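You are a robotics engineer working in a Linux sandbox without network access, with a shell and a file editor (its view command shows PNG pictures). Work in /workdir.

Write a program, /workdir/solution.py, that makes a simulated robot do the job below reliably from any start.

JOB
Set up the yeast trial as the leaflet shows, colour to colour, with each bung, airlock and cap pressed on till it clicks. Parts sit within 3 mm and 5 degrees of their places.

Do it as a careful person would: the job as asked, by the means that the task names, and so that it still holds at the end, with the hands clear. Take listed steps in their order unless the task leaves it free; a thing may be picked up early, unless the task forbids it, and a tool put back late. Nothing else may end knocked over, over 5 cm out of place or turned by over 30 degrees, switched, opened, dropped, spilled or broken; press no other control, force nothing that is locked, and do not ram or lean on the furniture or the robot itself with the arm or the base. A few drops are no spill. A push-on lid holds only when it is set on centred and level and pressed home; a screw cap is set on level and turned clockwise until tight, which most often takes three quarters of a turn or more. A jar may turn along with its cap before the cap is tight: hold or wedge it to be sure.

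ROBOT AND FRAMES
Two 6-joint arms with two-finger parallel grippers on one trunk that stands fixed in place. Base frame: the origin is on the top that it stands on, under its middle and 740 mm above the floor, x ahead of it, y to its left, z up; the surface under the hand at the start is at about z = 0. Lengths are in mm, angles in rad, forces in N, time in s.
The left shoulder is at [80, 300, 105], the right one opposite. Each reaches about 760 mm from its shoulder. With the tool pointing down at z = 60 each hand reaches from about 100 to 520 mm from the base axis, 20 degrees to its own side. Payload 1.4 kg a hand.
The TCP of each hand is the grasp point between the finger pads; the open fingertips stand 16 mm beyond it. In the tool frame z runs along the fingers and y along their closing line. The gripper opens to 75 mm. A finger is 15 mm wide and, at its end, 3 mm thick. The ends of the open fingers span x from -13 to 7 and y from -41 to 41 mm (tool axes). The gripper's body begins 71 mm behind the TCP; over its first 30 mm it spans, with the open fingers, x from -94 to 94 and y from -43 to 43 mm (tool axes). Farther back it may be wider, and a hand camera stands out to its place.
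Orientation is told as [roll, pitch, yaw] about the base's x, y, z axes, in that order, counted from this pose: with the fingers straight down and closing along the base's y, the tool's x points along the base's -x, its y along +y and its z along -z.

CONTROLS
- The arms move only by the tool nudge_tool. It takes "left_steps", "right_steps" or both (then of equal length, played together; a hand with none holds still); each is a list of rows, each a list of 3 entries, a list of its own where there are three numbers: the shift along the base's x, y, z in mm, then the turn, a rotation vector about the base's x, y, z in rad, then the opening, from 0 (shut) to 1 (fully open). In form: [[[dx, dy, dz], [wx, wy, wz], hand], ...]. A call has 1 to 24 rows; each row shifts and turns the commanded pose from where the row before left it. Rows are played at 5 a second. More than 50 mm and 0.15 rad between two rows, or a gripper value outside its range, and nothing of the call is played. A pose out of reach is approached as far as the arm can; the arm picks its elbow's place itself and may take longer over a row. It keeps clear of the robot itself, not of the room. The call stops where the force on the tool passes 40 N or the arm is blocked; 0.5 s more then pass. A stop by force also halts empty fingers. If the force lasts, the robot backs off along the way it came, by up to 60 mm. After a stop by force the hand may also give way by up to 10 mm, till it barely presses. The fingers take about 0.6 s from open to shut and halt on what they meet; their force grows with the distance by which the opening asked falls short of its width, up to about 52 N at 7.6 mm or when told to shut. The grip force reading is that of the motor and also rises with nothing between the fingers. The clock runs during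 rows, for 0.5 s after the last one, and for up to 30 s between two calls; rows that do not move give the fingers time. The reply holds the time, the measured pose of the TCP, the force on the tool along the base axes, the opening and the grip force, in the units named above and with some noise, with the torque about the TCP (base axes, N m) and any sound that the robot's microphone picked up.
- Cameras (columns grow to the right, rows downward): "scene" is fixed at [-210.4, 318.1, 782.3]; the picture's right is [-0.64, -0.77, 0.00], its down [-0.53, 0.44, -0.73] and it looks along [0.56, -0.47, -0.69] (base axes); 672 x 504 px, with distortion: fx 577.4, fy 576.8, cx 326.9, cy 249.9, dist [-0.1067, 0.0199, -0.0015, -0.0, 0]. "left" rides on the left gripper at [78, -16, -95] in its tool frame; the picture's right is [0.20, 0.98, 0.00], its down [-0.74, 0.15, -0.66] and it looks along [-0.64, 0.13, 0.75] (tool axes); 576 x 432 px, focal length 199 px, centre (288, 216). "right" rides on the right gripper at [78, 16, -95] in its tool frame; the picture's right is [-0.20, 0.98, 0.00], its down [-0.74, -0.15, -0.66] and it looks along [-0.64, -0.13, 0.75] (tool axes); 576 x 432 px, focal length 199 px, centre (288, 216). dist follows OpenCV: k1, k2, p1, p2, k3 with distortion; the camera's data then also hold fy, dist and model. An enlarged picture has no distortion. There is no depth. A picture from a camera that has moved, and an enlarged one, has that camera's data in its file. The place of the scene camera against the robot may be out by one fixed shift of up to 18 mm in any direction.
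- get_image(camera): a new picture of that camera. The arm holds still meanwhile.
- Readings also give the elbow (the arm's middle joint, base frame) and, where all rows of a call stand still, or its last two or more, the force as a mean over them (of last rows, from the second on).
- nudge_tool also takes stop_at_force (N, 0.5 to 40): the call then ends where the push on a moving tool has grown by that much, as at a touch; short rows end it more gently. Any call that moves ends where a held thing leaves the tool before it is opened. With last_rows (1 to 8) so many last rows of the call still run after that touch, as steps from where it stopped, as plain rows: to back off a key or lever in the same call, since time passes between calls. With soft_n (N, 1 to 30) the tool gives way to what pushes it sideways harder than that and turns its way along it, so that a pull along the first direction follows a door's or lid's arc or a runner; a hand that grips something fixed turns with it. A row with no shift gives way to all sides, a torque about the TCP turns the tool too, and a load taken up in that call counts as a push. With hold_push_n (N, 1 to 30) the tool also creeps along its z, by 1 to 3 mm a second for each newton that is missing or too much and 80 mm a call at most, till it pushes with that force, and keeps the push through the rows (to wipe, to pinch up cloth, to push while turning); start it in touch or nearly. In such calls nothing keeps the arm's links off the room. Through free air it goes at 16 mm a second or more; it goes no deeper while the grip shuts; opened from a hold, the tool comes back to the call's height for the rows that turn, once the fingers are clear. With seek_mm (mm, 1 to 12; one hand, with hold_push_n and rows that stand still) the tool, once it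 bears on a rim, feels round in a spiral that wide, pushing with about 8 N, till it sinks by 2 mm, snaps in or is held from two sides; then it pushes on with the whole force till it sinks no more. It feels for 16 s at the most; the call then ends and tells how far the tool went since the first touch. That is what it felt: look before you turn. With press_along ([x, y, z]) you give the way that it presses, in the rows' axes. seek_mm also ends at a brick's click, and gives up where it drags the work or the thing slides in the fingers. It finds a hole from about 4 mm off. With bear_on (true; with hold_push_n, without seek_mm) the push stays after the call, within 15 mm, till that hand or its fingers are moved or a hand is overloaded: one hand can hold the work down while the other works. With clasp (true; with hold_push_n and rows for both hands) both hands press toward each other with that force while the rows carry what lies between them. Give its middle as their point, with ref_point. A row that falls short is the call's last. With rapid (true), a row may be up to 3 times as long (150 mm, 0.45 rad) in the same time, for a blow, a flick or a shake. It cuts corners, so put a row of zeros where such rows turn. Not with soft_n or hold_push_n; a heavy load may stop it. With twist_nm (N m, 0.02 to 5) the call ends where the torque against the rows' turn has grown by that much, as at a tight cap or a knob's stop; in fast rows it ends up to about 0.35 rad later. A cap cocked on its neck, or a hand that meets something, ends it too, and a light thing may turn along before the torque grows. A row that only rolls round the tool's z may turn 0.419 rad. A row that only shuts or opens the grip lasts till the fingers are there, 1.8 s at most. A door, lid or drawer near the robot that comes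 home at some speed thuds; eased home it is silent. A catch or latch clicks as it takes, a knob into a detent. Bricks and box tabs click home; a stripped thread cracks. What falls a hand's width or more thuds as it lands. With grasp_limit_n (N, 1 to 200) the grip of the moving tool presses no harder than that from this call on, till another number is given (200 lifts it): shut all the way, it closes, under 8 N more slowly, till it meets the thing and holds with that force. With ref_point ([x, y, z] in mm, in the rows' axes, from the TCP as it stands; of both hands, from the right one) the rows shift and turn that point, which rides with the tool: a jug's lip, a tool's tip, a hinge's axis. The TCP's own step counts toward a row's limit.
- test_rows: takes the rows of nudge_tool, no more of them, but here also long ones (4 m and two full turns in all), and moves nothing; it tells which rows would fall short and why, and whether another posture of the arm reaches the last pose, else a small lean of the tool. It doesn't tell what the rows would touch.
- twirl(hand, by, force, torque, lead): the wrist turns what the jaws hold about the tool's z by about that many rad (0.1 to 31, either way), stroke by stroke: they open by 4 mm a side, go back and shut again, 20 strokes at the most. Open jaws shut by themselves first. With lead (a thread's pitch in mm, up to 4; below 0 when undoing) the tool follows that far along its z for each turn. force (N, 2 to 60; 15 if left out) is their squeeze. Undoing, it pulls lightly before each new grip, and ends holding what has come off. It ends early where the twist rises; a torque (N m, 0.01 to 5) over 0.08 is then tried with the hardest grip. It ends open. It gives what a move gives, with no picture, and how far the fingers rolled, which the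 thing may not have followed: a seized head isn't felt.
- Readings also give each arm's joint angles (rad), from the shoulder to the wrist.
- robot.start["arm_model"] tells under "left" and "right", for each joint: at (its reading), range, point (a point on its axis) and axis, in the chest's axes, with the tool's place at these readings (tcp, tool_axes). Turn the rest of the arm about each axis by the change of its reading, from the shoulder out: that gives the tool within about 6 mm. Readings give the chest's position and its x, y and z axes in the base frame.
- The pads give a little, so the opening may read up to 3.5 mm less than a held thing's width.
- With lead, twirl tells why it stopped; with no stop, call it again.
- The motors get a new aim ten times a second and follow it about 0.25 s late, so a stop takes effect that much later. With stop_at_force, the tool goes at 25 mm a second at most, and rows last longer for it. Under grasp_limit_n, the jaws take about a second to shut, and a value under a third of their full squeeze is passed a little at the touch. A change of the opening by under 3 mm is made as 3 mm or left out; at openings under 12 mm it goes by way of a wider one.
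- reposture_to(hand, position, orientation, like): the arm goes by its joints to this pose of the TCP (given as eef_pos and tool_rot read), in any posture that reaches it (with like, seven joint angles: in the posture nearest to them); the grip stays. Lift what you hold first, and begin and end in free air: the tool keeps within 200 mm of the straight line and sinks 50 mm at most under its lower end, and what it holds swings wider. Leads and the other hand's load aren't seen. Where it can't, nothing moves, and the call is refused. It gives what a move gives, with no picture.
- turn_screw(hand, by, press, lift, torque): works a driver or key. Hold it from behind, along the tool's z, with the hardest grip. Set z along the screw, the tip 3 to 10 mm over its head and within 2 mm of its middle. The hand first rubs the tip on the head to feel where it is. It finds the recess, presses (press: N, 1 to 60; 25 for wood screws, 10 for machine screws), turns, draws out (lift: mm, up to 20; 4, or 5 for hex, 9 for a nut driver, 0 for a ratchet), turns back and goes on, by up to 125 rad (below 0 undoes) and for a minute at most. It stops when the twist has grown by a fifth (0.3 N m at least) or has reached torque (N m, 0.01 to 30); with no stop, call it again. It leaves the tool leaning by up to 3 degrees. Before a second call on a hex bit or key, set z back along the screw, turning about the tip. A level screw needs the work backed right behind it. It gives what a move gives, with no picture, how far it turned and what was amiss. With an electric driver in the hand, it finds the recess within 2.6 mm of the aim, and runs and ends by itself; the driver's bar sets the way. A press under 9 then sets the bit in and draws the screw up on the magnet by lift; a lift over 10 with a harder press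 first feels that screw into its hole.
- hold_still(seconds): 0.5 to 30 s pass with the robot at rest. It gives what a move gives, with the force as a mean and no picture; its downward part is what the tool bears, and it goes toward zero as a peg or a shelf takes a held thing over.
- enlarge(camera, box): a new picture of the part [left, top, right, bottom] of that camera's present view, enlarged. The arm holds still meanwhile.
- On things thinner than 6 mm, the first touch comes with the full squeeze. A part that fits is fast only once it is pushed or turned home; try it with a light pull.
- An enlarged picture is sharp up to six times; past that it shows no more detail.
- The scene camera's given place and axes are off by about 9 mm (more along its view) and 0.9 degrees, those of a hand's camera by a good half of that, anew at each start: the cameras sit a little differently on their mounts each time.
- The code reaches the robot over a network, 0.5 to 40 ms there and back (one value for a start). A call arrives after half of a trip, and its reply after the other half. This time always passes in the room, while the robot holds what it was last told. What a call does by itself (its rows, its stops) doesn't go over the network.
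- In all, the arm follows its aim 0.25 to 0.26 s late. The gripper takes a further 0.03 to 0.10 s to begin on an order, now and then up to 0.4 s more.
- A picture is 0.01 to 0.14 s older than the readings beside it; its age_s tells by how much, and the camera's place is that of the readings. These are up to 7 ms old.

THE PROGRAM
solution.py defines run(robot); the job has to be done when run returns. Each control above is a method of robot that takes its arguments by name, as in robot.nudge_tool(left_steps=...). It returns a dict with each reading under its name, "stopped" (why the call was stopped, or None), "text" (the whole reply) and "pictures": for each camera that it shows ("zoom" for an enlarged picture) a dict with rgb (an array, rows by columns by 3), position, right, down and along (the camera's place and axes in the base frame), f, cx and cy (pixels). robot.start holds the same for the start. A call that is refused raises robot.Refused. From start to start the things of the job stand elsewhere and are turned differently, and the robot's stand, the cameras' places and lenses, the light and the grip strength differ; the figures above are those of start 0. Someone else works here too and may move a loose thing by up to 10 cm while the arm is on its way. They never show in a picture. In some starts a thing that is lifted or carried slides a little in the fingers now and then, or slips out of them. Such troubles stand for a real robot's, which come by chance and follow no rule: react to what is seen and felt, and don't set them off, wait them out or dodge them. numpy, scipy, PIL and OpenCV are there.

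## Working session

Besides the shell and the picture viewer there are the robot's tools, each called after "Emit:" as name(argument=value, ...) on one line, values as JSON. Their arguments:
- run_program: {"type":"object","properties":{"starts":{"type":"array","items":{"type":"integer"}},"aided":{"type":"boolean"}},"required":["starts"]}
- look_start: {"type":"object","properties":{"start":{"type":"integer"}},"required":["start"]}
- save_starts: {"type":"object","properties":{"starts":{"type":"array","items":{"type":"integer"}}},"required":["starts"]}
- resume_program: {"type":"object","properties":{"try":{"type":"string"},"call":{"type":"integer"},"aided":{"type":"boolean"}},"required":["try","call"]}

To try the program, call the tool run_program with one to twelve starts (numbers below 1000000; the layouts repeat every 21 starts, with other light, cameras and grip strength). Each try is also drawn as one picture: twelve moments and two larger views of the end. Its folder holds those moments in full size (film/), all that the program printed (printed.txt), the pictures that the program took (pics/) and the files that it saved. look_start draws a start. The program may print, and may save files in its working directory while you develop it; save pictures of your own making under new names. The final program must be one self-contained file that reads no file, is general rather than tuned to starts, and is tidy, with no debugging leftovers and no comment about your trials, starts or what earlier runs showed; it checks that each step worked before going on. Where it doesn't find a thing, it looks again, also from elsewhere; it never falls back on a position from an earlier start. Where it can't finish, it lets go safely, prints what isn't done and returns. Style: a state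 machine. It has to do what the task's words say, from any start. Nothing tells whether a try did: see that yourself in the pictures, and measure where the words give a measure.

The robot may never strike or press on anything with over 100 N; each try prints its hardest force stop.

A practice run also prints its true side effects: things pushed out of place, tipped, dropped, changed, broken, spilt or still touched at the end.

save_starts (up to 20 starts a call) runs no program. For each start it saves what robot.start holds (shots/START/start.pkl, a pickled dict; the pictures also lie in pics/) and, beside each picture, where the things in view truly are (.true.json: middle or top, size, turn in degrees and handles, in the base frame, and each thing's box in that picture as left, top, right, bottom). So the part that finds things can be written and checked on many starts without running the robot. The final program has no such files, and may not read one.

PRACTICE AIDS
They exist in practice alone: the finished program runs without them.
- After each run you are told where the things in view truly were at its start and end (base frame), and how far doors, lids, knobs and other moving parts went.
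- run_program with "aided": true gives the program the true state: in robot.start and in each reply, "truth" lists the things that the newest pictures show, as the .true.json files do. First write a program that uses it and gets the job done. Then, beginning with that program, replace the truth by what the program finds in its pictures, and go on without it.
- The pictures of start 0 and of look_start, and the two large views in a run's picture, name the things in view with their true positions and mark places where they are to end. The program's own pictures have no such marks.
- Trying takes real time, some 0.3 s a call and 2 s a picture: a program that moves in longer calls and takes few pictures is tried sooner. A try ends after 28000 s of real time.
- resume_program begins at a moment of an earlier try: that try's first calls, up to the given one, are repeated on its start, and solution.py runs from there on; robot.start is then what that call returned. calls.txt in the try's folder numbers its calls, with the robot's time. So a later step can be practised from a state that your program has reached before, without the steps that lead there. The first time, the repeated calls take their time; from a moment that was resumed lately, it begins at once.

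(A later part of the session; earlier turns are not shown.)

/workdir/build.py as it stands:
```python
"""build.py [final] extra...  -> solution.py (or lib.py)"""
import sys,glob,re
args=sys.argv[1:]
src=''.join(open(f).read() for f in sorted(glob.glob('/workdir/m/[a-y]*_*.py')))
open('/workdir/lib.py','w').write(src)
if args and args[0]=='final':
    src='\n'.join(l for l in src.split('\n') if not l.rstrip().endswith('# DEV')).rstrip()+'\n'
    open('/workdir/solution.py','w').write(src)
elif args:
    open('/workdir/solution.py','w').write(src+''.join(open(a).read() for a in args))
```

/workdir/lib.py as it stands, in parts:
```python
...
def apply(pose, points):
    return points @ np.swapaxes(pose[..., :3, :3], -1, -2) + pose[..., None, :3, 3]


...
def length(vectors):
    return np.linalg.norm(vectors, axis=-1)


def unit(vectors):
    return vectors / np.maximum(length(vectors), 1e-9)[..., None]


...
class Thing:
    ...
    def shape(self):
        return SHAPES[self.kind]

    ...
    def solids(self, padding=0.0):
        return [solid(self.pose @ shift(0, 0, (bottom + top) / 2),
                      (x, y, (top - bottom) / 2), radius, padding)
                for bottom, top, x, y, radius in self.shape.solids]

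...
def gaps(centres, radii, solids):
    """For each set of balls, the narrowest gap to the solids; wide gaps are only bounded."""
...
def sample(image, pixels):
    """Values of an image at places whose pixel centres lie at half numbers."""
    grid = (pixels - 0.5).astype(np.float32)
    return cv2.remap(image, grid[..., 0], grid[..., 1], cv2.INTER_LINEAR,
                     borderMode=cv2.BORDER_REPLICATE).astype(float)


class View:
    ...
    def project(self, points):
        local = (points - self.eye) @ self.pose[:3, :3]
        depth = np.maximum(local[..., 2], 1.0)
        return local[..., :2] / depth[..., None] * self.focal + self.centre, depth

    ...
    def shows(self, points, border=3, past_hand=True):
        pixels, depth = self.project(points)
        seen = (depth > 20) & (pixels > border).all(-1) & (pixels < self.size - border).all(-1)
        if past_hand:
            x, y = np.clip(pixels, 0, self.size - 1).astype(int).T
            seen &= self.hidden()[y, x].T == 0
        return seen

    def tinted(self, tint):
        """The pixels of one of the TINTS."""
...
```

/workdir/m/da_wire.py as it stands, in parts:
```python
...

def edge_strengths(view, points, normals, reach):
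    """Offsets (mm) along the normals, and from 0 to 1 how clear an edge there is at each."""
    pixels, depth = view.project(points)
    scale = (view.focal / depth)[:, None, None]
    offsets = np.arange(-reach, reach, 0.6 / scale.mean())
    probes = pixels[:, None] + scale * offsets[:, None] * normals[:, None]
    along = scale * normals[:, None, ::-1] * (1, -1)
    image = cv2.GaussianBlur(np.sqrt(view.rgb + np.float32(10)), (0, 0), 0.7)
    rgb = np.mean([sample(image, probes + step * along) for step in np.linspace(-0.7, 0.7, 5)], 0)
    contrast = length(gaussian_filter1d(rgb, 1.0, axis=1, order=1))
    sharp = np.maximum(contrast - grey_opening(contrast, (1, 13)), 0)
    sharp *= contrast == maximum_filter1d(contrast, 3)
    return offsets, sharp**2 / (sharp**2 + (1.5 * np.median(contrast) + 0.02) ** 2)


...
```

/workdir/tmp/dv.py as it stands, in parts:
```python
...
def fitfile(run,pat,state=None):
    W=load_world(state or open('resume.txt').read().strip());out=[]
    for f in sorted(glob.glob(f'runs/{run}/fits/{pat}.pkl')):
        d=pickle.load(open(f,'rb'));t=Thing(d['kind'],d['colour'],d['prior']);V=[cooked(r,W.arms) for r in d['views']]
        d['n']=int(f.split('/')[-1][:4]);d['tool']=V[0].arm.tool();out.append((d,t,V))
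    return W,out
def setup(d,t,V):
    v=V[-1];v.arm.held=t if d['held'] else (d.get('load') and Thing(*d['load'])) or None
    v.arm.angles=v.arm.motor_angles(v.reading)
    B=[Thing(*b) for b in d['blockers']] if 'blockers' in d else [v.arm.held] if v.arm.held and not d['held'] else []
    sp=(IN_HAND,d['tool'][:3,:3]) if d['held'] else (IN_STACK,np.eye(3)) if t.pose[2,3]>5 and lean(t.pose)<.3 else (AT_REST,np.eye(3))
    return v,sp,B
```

View /workdir/tmp/a.png

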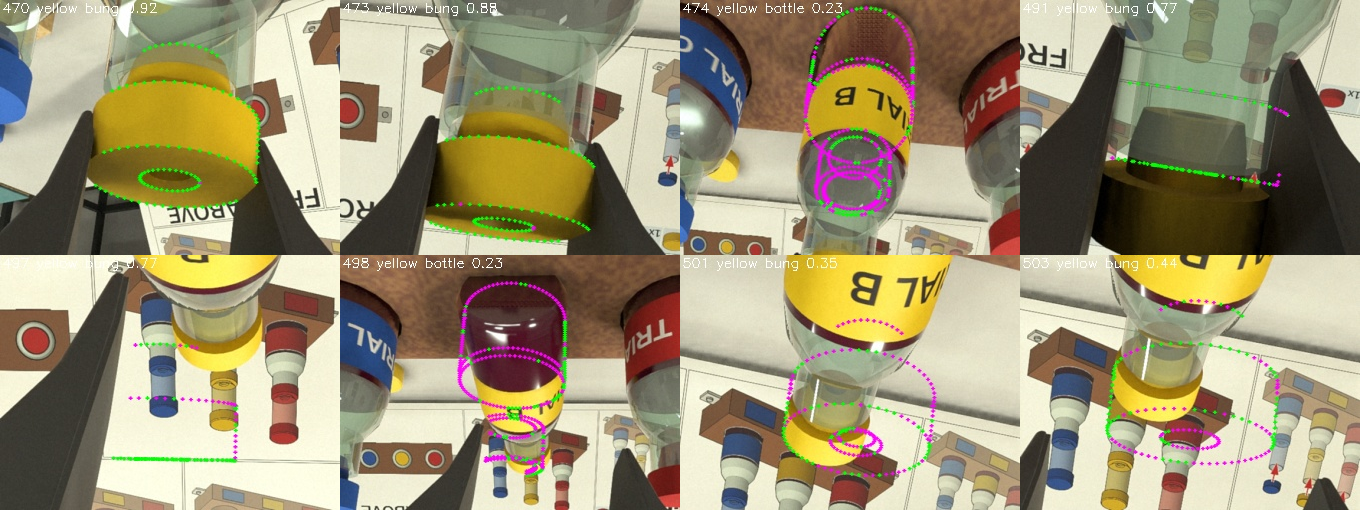

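```bash
cd /workdir; python3 - <<'E'
def sub(f,a,b,n=1):
    s=open(f).read(); assert a in s,(f,a); open(f,'w').write(s.replace(a,b,n))
def between(f,a,b,new):
    s=open(f).read();i=s.index(a);j=s.index(b,i) if b else len(s);open(f,'w').write(s[:i]+new+s[j:])
f='m/da_wire.py'
sub(f,'''def edge_strengths(''','''def coloured_share(thing, pose, view, blockers=()):
    """How much of what a view shows of a part's coloured side does have its colour."""
    piece = thing.shape.coloured[0]
    middle = piece.mean(0)
    points = apply(pose, middle + (piece - middle) * (0.9, 0.9, 0.5))
    seen = view.shows(points) & ((points - apply(pose, middle)) @ (view.eye - points[0]) > 0)
    sight = points[:, None] + unit(view.eye - points)[:, None] * np.arange(3, 90, 3)[:, None]
    for blocker in blockers:
        seen &= gaps(sight, 0, blocker.solids()) > 0
    if seen.sum() < 5:
        return 1.0
    return sample(view.tinted(thing.colour), view.project(points[seen])[0][None]).mean()


def edge_strengths(''')
E
python3 build.py; cat > tmp/q9.py <<'E'
from dv import *
for run in sys.argv[1:]:
  W,F=fitfile(run,'*')
  for d,t,V in F:
    if t.kind=='rack': continue
    v,sp,B=setup(d,t,V);c=coloured_share(t,d['pose'],v,B);T=d['truth'].get(str(t))
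    e=np.array((d['pose']@[0,0,t.shape.height/2,1])[:3])-T['centre']-(12.5,0,0) if T else np.zeros(3)
    if c<.7 or length(e)>6: print(run,d['n'],t,d['held'],round(d['score'],2),round(c,2),e)
E
./py tmp/q9.py 023_start1 020_start1 021_start1 2>&1 | tail -70
```

```text
023_start1 375 blue bottle False 0.6 0.52 [-0.6 -0.   1.8]
023_start1 377 blue bottle False 0.59 0.5 [-1.2 -0.1  1.2]
023_start1 380 blue bottle False 0.64 0.58 [-1.1 -0.4  1.8]
023_start1 382 blue bottle False 0.6 0.52 [-0.9 -0.3  1.1]
023_start1 384 blue bottle False 0.64 0.52 [-1.  -0.3  2.4]
023_start1 386 blue bottle False 0.6 0.5 [-0.5 -0.7  2.1]
023_start1 388 blue bottle False 0.61 0.52 [-0.8 -0.2  1. ]
023_start1 390 blue bottle False 0.62 0.52 [-0.3  0.   1.7]
023_start1 392 blue bottle False 0.61 0.5 [-0.4  0.1  1. ]
023_start1 398 blue bottle False 0.62 0.56 [-1.5  0.3  0.8]
023_start1 417 blue bottle False 0.62 0.56 [-1.1  1.1  0.8]
023_start1 438 blue bottle False 0.51 0.31 [-0.7 -0.1  0.7]
023_start1 459 blue bottle False 0.51 0.27 [-1.2  0.2  0.7]
023_start1 474 yellow bottle False 0.23 0.25 [ -3.7   2.7 -33.5]
023_start1 482 yellow bottle False 0.22 0.65 [  2.    3.7 -29. ]
023_start1 485 yellow bottle False 0.21 0.38 [  1.2  -5.2 -32.7]
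023_start1 487 yellow bottle False 0.23 0.54 [  1.2   2.7 -30.9]
023_start1 489 yellow bottle False 0.21 0.42 [ -1.3  -2.2 -27.4]
023_start1 491 yellow bung True 0.77 0.0 [-12.7   1.9 -18.7]
023_start1 492 yellow bottle False 0.24 0.56 [  1.    1.5 -28.1]
023_start1 497 yellow bung False 0.77 0.15 [-100.4   -4.8   62.5]
023_start1 498 yellow bottle False 0.23 0.0 [-35.4  -0.5   4.2]
023_start1 501 yellow bung False 0.35 0.12 [-98.4  -1.6  65.2]
023_start1 503 yellow bung False 0.44 0.35 [-103.    -2.1   67.8]
020_start1 251 red bottle False 0.19 0.58 [-0.4  0.3  0.5]
020_start1 254 red bottle False 0.19 0.58 [0.2 0.5 0.7]
020_start1 268 red bottle False 0.17 0.58 [-0.7 -0.1  0.3]
020_start1 285 red bottle False 0.19 0.54 [0.1 1.6 0.8]
020_start1 301 red bottle False 0.14 0.58 [ 1.   0.5 -0.6]
020_start1 375 blue bottle False 0.16 0.54 [-0.9 -0.3  2.7]
020_start1 380 blue bottle False 0.15 0.52 [0.2 0.8 2. ]
020_start1 395 blue bottle False 0.16 0.52 [-1.9 -0.4  1.9]
020_start1 400 blue bottle False 0.13 0.54 [-1.8 -1.8  1.3]
020_start1 413 blue bottle False 0.17 0.54 [-2.4 -0.5  2.9]
020_start1 418 blue bottle False 0.15 0.54 [-0.1 -0.1  1.2]
020_start1 452 blue bottle False 0.25 0.58 [-0.4  0.1  0.5]
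020_start1 455 blue bottle False 0.25 0.6 [ 0.7 -1.2  0.1]
020_start1 464 blue bottle False 0.26 0.6 [-0.6  0.4  0.9]
020_start1 470 blue bottle False 0.24 0.67 [-0.2  0.2  0.1]
020_start1 481 blue bottle False 0.22 0.65 [ 0.2 -1.1 -0.2]
020_start1 518 blue bottle False 0.23 0.6 [-0.3 -0.9  0.1]
020_start1 521 blue bottle False 0.24 0.6 [ 0.  -1.2  0.2]
020_start1 535 blue bottle False 0.26 0.6 [-0.3  0.1  0.2]
020_start1 540 blue bottle False 0.23 0.69 [-0.7  0.   0.2]
020_start1 551 blue bottle False 0.22 0.65 [-1.2  0.1 -0.1]
020_start1 564 blue bottle False 0.25 0.56 [-0.2 -0.7 -0.3]
020_start1 581 blue bottle False 0.24 0.56 [-0.1 -0.8 -0.5]
020_start1 596 blue bottle False 0.25 0.6 [ 0.7 -1.7 -0.3]
021_start1 246 red bottle False 0.6 0.6 [-0.6  0.2  0.5]
021_start1 250 red bottle False 0.59 0.6 [-0.5 -0.4  0.9]
021_start1 251 red bottle False 0.58 0.62 [-0.5 -0.3  1.1]
021_start1 253 red bottle False 0.6 0.6 [-0.5 -0.3  1.2]
021_start1 254 red bottle False 0.59 0.6 [-0.4 -0.3  1. ]
021_start1 257 red bottle False 0.59 0.58 [-0.3  0.7  0.8]
021_start1 261 red bottle False 0.6 0.62 [0.2 0.9 0.8]
021_start1 264 red bottle False 0.6 0.6 [0.3 1.  0.6]
021_start1 266 red bottle False 0.6 0.6 [0.3 1.1 0.8]
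021_start1 267 red bottle False 0.6 0.62 [0.4 1.1 0.7]
021_start1 276 red bottle False 0.57 0.65 [-0.   0.3  1.4]
021_start1 301 red bottle False 0.34 0.52 [  0.6  -0.5 -20.2]
021_start1 323 red bottle False 0.29 0.88 [  1.   -0.3 -12. ]
021_start1 326 red bottle False 0.6 0.69 [-0.2 -0.2  0.8]
021_start1 342 red bottle False 0.34 0.65 [  1.2  -1.1 -19.7]
021_start1 346 red bottle False 0.28 0.88 [  0.9  -0.8 -11.9]
021_start1 352 red bottle False 0.3 0.85 [  0.5  -0.6 -12.5]
021_start1 355 red bottle False 0.35 0.69 [  1.4  -0.2 -19. ]
021_start1 359 red bottle False 0.29 0.88 [  0.9  -0.4 -12.3]
021_start1 366 red bottle False 0.3 0.85 [  1.    1.7 -11.9]
021_start1 382 red bottle False 0.34 0.56 [  1.5   1.2 -20. ]
021_start1 386 red bottle False 0.31 0.83 [-0.5 -1.4 -9.6]
```

```bash
cd /workdir && ls && wc -l m/* && cat m/a_head* m/b_arm* m/c_things*
```

```text
build.py
fit2.py
fit3.py
fitm.py
fm.py
geo.py
geo2.py
kin0.py
lg
lib.py
m
mont.py
ovl.py
pics
py
resume.txt
runs
sfm.py
sfm2.py
shots
solution.py
src
start0
tmp
x
   99 m/a_head.py
  192 m/b_arm.py
  143 m/c_things.py
  171 m/d_view.py
  102 m/da_wire.py
  148 m/e_calib.py
  196 m/f_find.py
  140 m/g_plan.py
  147 m/h_robot.py
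   78 m/i_survey.py
  159 m/j_grasp.py
  338 m/k_job.py
 1913 total
"""Set up the yeast trial: bottles into the rack, then bungs, airlocks and dust caps.

The hand cameras survey the table and calibrate both arms. A state machine then takes the
parts one at a time: it plans a grasp, looks, grips, looks again, sets the part on its seat,
presses it home and checks the result.
"""
import itertools
from collections import Counter
from contextlib import suppress
from dataclasses import dataclass, replace
from enum import Enum, auto

import cv2
import numpy as np
from scipy import sparse
from scipy.ndimage import gaussian_filter1d, grey_opening, maximum_filter1d
from scipy.sparse.csgraph import connected_components, dijkstra
from scipy.spatial.distance import cdist
from scipy.spatial.transform import Rotation

DEG = np.pi / 180
UP = np.array([0.0, 0.0, 1.0])


class Trouble(Exception):
    """A step did not go as it should."""


# ---------------------------------------------------------------- rigid motions

def shift(*xyz):
    pose = np.eye(4)
    pose[:3, 3] = np.ravel(xyz)
    return pose


def turn(axis, angle):
    """Turns about axis 0, 1 or 2, for one angle or an array of them."""
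    angle = np.asarray(angle, float)
    pose = np.tile(np.eye(4), angle.shape + (1, 1))
    i, j = (axis + 1) % 3, (axis + 2) % 3
    pose[..., i, i] = pose[..., j, j] = np.cos(angle)
    pose[..., j, i], pose[..., i, j] = np.sin(angle), -np.sin(angle)
    return pose


def motion(step):
    """The pose of a shift step[:3] and a rotation vector step[3:]."""
    pose = shift(step[:3])
    pose[:3, :3] = Rotation.from_rotvec(step[3:]).as_matrix()
    return pose


def moved(pose, step):
    """The pose shifted, and turned about its own origin, along the base's axes."""
    result = motion(step)
    result[:3, :3] = result[:3, :3] @ pose[:3, :3]
    result[:3, 3] += pose[:3, 3]
    return result


def difference(start, end):
    """The step that moved() needs to get from start to end."""
    rotation = end[..., :3, :3] @ np.swapaxes(start[..., :3, :3], -1, -2)
    return np.concatenate([end[..., :3, 3] - start[..., :3, 3],
                           Rotation.from_matrix(rotation).as_rotvec()], -1)


def apply(pose, points):
    return points @ np.swapaxes(pose[..., :3, :3], -1, -2) + pose[..., None, :3, 3]


def inverse(pose):
    return np.linalg.inv(pose)


def length(vectors):
    return np.linalg.norm(vectors, axis=-1)


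def unit(vectors):
    return vectors / np.maximum(length(vectors), 1e-9)[..., None]


def upended(axis):
    """A rotation that takes z to the given direction."""
    return turn(2, np.arctan2(axis[1], axis[0])) @ turn(1, np.arccos(np.clip(axis[2], -1, 1)))


def lean(pose):
    """The angle between a pose's z and the vertical."""
    return np.arccos(np.clip(pose[..., 2, 2], -1, 1))



def respun(pose, like):
    """The pose turned about its own z, till it is as near as it can be to another."""
    m = pose[:3, :3].T @ like[:3, :3]
    return pose @ turn(2, np.arctan2(m[1, 0] - m[0, 1], m[0, 0] + m[1, 1]))

# ---------------------------------------------------------------- the arms

LOWER = np.array([-2.58, -1.536, -1.25, -1.536, -1.536, -2.059])
UPPER = np.array([2.58, 2.059, 1.4835, 1.536, 1.536, 2.059])
JOINT_AXES = (2, 1, 1, 1, 2, 0)
JOINT_PLACES = [shift(p) for p in
                ((0, 0, 0), (20, 0, 0), (0, 0, 264), (245, 0, 60), (74, 0, 0), (0, 0, 0))]
FLANGE = shift(166.25, 0, -44) @ turn(1, np.pi / 2)
FINGERS_DOWN = turn(1, np.pi)
MASSES = ((1, 1.5, (0, 0, 132)), (2, 1.0, (122, 0, 30)), (3, 0.45, (74, 0, 0)),
          (4, 0.4, (20, 0, 0)), (5, 0.78, (74, 0, -12)))
JOINT_STIFFNESS = np.array([500, 500, 500, 60, 60, 60.0])  # N m / rad
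DRAG = np.array([0.14, 0.22, 0.2, 0.65, 0.6, 0.6]) * DEG  # how far each joint trails its command
BACKLASH = DRAG * (1, 0, 0, 0, 0, 0)  # the part of this that the readings do not show
OPEN = 75.0

# How a real arm differs from its readings: usual value and spread of each parameter.
OFFSETS, STAND, MOUNT, SOFTNESS, PLAY = (slice(0, 6), slice(6, 12), slice(12, 18),
                                         slice(18, 24), 24)
FLAW_USUAL = np.r_[np.array([0, 0, -0.6, 1.3, 0, 0]) * DEG, 5, 1.5, -4, -0.15 * DEG, -1.2 * DEG, 0,
                   np.zeros(6), np.array([0, 0.045, 0.11, 0.15, 0.7, 0.7]) * DEG, 0.25 * DEG]
FLAW_SPREAD = np.r_[np.array([0.7, 0.8, 0.8, 2.5, 2, 3]) * DEG, 7, 4, 2, 0.3 * DEG, 0.5 * DEG, 1e-5,
                    6, 6, 6, np.full(3, 0.5 * DEG),
                    np.array([1e-3, 0.02, 0.05, 0.15, 0.3, 0.3]) * DEG, 0.1 * DEG]


def chain(angles):
    """The frames of the six links and of the tool, in the frame of the arm's foot."""
    frames, frame = [], np.eye(4)
    for joint, (axis, place) in enumerate(zip(JOINT_AXES, JOINT_PLACES)):
        frame = frame @ place @ turn(axis, angles[..., joint])
        frames.append(frame)
    return np.stack(frames + [frame @ FLANGE], -3)


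def unchain(tool):
    """The joint angles for tool poses in the frame of the arm's foot; NaN out of reach."""
    wrist = tool @ inverse(FLANGE)
    x, y, z = (wrist[..., k, 3] for k in range(3))
    swing = np.arctan2(y, x)
    m = turn(2, -swing) @ wrist
    pitch = np.arctan2(-m[..., 2, 0], m[..., 0, 0])
    out, up = np.hypot(x, y) - 20 - 74 * np.cos(pitch), z + 74 * np.sin(pitch)
    upper, fore, span = 264.0, np.hypot(245, 60), np.hypot(out, up)
    with np.errstate(invalid='ignore'):
        rise = np.arctan2(up, out) + np.arccos((upper**2 + span**2 - fore**2) / (2 * upper * span))
    shoulder = np.pi / 2 - rise
    elbow = (np.arctan2(60, 245) - shoulder
             - np.arctan2(up - upper * np.sin(rise), out - upper * np.cos(rise)))
    return np.stack([swing, shoulder, elbow, pitch - shoulder - elbow,
                     np.arcsin(np.clip(m[..., 1, 0], -1, 1)),
                     np.arctan2(-m[..., 1, 2], m[..., 1, 1])], -1)


def joint_torques(frames, point, force):
    """The torques (N m) that a force at a point puts on the six joints."""
    axes = np.stack([frames[..., j, :3, axis] for j, axis in enumerate(JOINT_AXES)], -2)
    levers = point[..., None, :] - frames[..., :6, :3, 3]
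    return (axes * np.cross(levers, force)).sum(-1) / 1000


def weight_torques(angles):
    frames = chain(angles)
    return sum(joint_torques(frames, (frames[..., link, :, :] @ np.r_[centre, 1])[..., :3],
                             -9.81 * mass * UP) * (np.arange(6) <= link)
               for link, mass, centre in MASSES)


def leeway(angles):
    """How far the nearest joint is from its stop; negative out of reach."""
    return np.nan_to_num(np.minimum(angles - LOWER, UPPER - angles).min(-1), nan=-1.0)


def row_of_balls(start, end, radius, count):
    return [(*p, radius) for p in np.linspace(start, end, count)]


def finger_balls():
    """Balls (x, y, z, r) that fill one finger whose pad lies in the plane y = 0."""
    balls = []
    for z in (14.5, 9, 3, -4, -12, -21, -31, -42, -55):
        back = np.interp(z, (-50, -43, -30, -7, 16), (-95, -68, -48, -25, -5))
        r = np.interp(z, (-52, -30, -10, 16), (24, 14, 7, 3)) / 2
        count = int((7 - back) / (6 + r)) + 2
        balls += row_of_balls((back + r, r, z), (7 - r, r, z), r, count)
    edges = row_of_balls((3, 8, -22), (3, 25, -56), 5, 4) + row_of_balls((3, 4, -22), (3, 4, -56), 4, 4)
    return np.array(balls + edges)


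FINGER = finger_balls()
PALM = np.array([ball for y in (-33, -11, 11, 33)
                 for ball in row_of_balls((-86, y, -75), (-4, y, -75), 13, 5)]
                + row_of_balls((-44, 0, -100), (-44, 0, -180), 31, 4) + [(-83, 0, -96, 18)])
LINKS = {1: np.array(row_of_balls((0, 0, 115), (0, 0, 215), 42, 3)),
         2: np.array(row_of_balls((0, 0, 5), (55, 0, 55), 54, 2)
                     + row_of_balls((100, 0, 60), (210, 0, 60), 33, 4) + [(245, 0, 60, 42)]),
         3: np.array([(10, 0, 45, 34), (45, 0, 65, 34), (74, 0, 55, 35), (74, 0, 85, 35)])}


class Arm:
    """One arm: its calibrated model and what is known of its present state."""

    def __init__(self, name, start):
        self.name, self.side = name, 1 if name == 'left' else -1
        self.foot = shift(60, 300 * self.side, 105)
        self.rest = np.array([1.1 * self.side, -0.3, -0.25, 1.0, 0.0, 0.0])
        self.flaws = FLAW_USUAL.copy()
        self.level = np.eye(4)
        self.white = np.ones(3)
        self.held = self.grasp = None
        self.heading = np.zeros(6)  # from -1 to 1: which way the command strains at each joint
        self.update(start)
        self.aim, self.opening = self.reading, OPEN
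        self.mount = inverse(self.reading) @ camera_pose(start['pictures'][name])

    def update(self, reply):
        roll, pitch, yaw = reply[self.name + '_tool_rot']
        self.reading = (shift(reply[self.name + '_eef_pos']) @ turn(2, yaw) @ turn(1, pitch)
                        @ turn(0, roll) @ FINGERS_DOWN)
        self.angles = self.motor_angles(self.reading) - BACKLASH * self.heading
        self.width = reply[self.name + '_grip_width']
        self.force = np.array(reply.get(self.name + '_mean force', reply[self.name + '_ft_force']))
        if self.held:
            self.held.pose = self.tool() @ inverse(self.grasp)

    def motor_angles(self, reading):
        return unchain(inverse(self.foot) @ reading)

    def motor_pose(self, angles):
        return self.foot @ chain(angles)[..., 6, :, :]

    def stand(self, flaws):
        return self.level @ self.foot @ motion(flaws[STAND])

    @staticmethod
    def sag(angles, flaws):
        torques = weight_torques(angles)
        sag = flaws[OFFSETS] + flaws[SOFTNESS] * torques
        sag[..., 1] += flaws[PLAY] * np.tanh(torques[..., 1] / 0.4)
        return sag

    def frames(self, angles, flaws=None):
        """The true frames of the links and the tool at these motor angles."""
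        flaws = self.flaws if flaws is None else flaws
        return self.stand(flaws) @ chain(angles + self.sag(angles, flaws))

    def tool(self, angles=None):
        return self.frames(self.angles if angles is None else angles)[..., 6, :, :]

    def camera(self, angles, flaws=None):
        flaws = self.flaws if flaws is None else flaws
        return self.frames(angles, flaws)[..., 6, :, :] @ self.mount @ motion(flaws[MOUNT])

    def solve(self, tool):
        """The motor angles that bring the tool to these true poses."""
        true = unchain(inverse(self.stand(self.flaws)) @ tool)
        return true - self.sag(true - self.sag(true, self.flaws), self.flaws)

    def bias(self):
        """What has to be added to motor angles to command them, if there were no friction."""
        return np.nan_to_num(self.motor_angles(self.aim) - self.angles) - DRAG * self.heading

    def command(self, reading):
        change = np.nan_to_num(self.motor_angles(reading) - self.motor_angles(self.aim))
        self.aim, self.heading = reading, np.clip(self.heading + change / DRAG, -1, 1)

    def yielding(self, angles, force):
        """How far the joints give under a force on the tool."""
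        frames = self.frames(angles)
        torques = joint_torques(frames, frames[..., 6, :3, 3], force)
        return torques * (1 / JOINT_STIFFNESS + self.flaws[SOFTNESS])

    def hand_balls(self, opening):
        fingers = [(FINGER + (0, opening / 2, 0, 0)) * (1, side, 1, 1) for side in (1, -1)]
        camera = row_of_balls((0, 0, -120), (64, -14 * self.side, -118), 14, 4)
        return np.vstack([*fingers, PALM, camera, (84, -16 * self.side, -110, 22)])

    def balls(self, angles, opening):
        """Centres and radii of balls that fill the arm, from the shoulder to the hand."""
        frames = self.frames(angles)
        groups = {**LINKS, 6: self.hand_balls(opening)}
        centres = [apply(frames[..., link, :, :], group[:, :3]) for link, group in groups.items()]
        return np.concatenate(centres, -2), np.vstack(list(groups.values()))[:, 3]


def camera_pose(picture):
    pose = shift(picture['position'])
    axes = np.array([picture[key] for key in ('right', 'down', 'along')]).T
    pose[:3, :3] = Rotation.from_matrix(axes).as_matrix()
    return pose


# ---------------------------------------------------------------- the things

COLOURS = ('red', 'yellow', 'blue')
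KINDS = ('bottle', 'bung', 'airlock', 'cap')


def rings(*profile):
    """Points on circles (radius, height) about z."""
    around = np.linspace(0, 2 * np.pi, 48, endpoint=False)
    return np.vstack([np.c_[r * np.cos(around), r * np.sin(around), np.full(48, z)]
                      for r, z in profile])


def block(long, wide, high):
    return np.array(list(itertools.product((-long / 2, long / 2), (-wide / 2, wide / 2), (0, high))))


@dataclass
class Shape:
    """A kind of thing, in its own frame: z is up when it is in its place, from its lowest point."""
    solids: list            # (bottom, top, half length, half width, radius)
    coloured: list          # convex pieces that show its colour
    middle: float           # the height of the middle of these
    profile: tuple = ()     # lines of (radius, height) along which a round part shows edges
    within: tuple = ()      # more such lines, which show through its clear wall
    width: float = 0.0      # between the pads
    grips: tuple = ()       # (height on the axis, x and z of that point in the tool's frame)
    squeeze: float = 0.0    # the force to hold it with
    soft: bool = False      # whether it gives between the fingers
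    sinks: float = 0.0      # how far it goes into or over its seat
    catch: float = 0.0      # how far short of that it rests before it is pressed
    tips: float = 0.0       # the opening with which the fingertips press on its top

    @property
    def height(self):
        return max(solid[1] for solid in self.solids)


def drums(*stack):
    return [(bottom, top, 0, 0, radius) for bottom, top, radius in stack]


SHAPES = {
    'bottle': Shape(
        drums((0, 96, 28), (96, 102, 25.5), (102, 107, 21), (107, 128, 17.4)),
        [rings((28.2, 42), (28.2, 78.4))], 60,
        ([(28.2, 42), (28.2, 78.2)], [(17.4, 107), (17.4, 128), (14, 128)]),
        ([(27.9, 82.1)], [(13.3, 107)], [(13.3, 127.1)]),
        width=35, grips=((119, -1, 7),), squeeze=50, sinks=32),
    'bung': Shape(
        drums((0, 14, 13), (14, 28, 19)),
        [rings((19, 14), (19, 28)), rings((11.5, 0), (13, 14))], 18,
        ([(11.2, 0)], [(19, 14), (19, 28), (6.7, 28), (4.8, 26.4)]),
        width=38, grips=((22, 0, 10), (19, 0, 12)), squeeze=9, soft=True,
        sinks=14, catch=6, tips=19),
    'airlock': Shape(
        drums((0, 23, 4.6), (23, 29, 12.5), (29, 88, 17)),
        [rings((10, 23), (17, 29), (17, 88))], 56,
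        ([(3.4, 0), (4.6, 2.7), (4.6, 23), (12, 23), (17, 29), (17, 88), (15.4, 88)],),
        ([(10.5, 35), (10.4, 71.6)],),
        width=34, grips=((58, -1, 6), (76, -1, 8), (38, -1, 8)), squeeze=40,
        sinks=23, catch=5, tips=29.5),
    'cap': Shape(
        drums((0, 16, 20.4)),
        [rings((20.4, 0), (20.4, 14.8), (19.2, 16))], 8,
        ([(20.4, 0), (20.4, 14.8), (19.2, 16)],),
        width=41, grips=((10, 1, 12), (6, 1, 12)), squeeze=8, soft=True,
        sinks=12, catch=5, tips=19),
    'rack': Shape([(0, 40, 145, 45, 0), (0, 6, 170, 14, 0)], [block(290, 90, 40)], 20),
    'stand': Shape([(0, 28, 85, 25, 0)], [block(170, 50, 28)], 14),
    'leaflet': Shape([(-170, 0, 153, 225, 0)], [], 0),
}
LEAFLET_LEAN = 30 * DEG
WELL_PITCH, WELL_RADIUS, WELL_FLOOR = 95.0, 30.0, 8.0


@dataclass(eq=False)
class Thing:
    kind: str
    colour: str
    pose: np.ndarray
    home: bool = False

    def __str__(self):
        return f'{self.colour} {self.kind}'

    @property
    def shape(self):
        return SHAPES[self.kind]

    @property
    def middle(self):
        return self.pose[:3, 3] + self.shape.middle * self.pose[:3, 2]

    def at(self, pose):
        return Thing(self.kind, self.colour, pose)

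    def solids(self, padding=0.0):
        return [solid(self.pose @ shift(0, 0, (bottom + top) / 2),
                      (x, y, (top - bottom) / 2), radius, padding)
                for bottom, top, x, y, radius in self.shape.solids]

    def balls(self):
        """Balls (x, y, z, r) along the skin of a round part, in its own frame."""
        return np.vstack([np.c_[rings((radius - 3, z))[::4], np.full(12, 3.0)]
                          for bottom, top, _, _, radius in self.shape.solids
                          for z in np.linspace(bottom + 3, top - 3, int(top - bottom + 22) // 16)])


def solid(pose, half, radius=0.0, padding=0.0):
    """A box with rounded upright edges, as one row of numbers; a drum is such a box too."""
    return np.r_[pose[:3, 3], pose[:3, :3].ravel(), half, radius, padding]


def gaps(centres, radii, solids):
    """For each set of balls, the narrowest gap to the solids; wide gaps are only bounded."""
    solids = np.array(solids)
    points, radii = centres.reshape(-1, 3), np.broadcast_to(radii, centres.shape[:-1]).ravel()
    sizes = length(solids[:, 12:15] + solids[:, 15:16] * (0.71, 0.71, 0)) + solids[:, 16]
    table = cdist(points, solids[:, :3]) - sizes - radii[:, None]
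    i, k = np.nonzero(table < 30)
    near = solids[k]
    local = np.einsum('ni,nij->nj', points[i] - near[:, :3], near[:, 3:12].reshape(-1, 3, 3))
    x, y, z = (np.abs(local) - near[:, 12:15]).T
    across = (np.hypot(np.maximum(x, 0), np.maximum(y, 0)) + np.minimum(np.maximum(x, y), 0)
              - near[:, 15])
    table[i, k] = (np.hypot(np.maximum(across, 0), np.maximum(z, 0))
                   + np.minimum(np.maximum(across, z), 0) - near[:, 16] - radii[i])
    return table.reshape(len(centres), -1).min(1)


def rod(start, end, radius, padding):
    start, end = np.array(start, float), np.array(end, float)
    return solid(shift((start + end) / 2) @ upended(unit(end - start)),
                 (0, 0, length(end - start) / 2), radius, padding)


TRUNK = [rod((-5, 0, 0), (-5, 0, 110), 55, 8), rod((-10, 0, 90), (-170, 0, 550), 30, 15),
         rod((-125, 0, 560), (-125, 0, 800), 110, 15),
         *(rod((60, y, 0), (60, y, 130), 48, 4) for y in (300, -300)),
         *(solid(shift(60, y, 0), (38, 100, 5), 0, 3) for y in (300, -300))]
```

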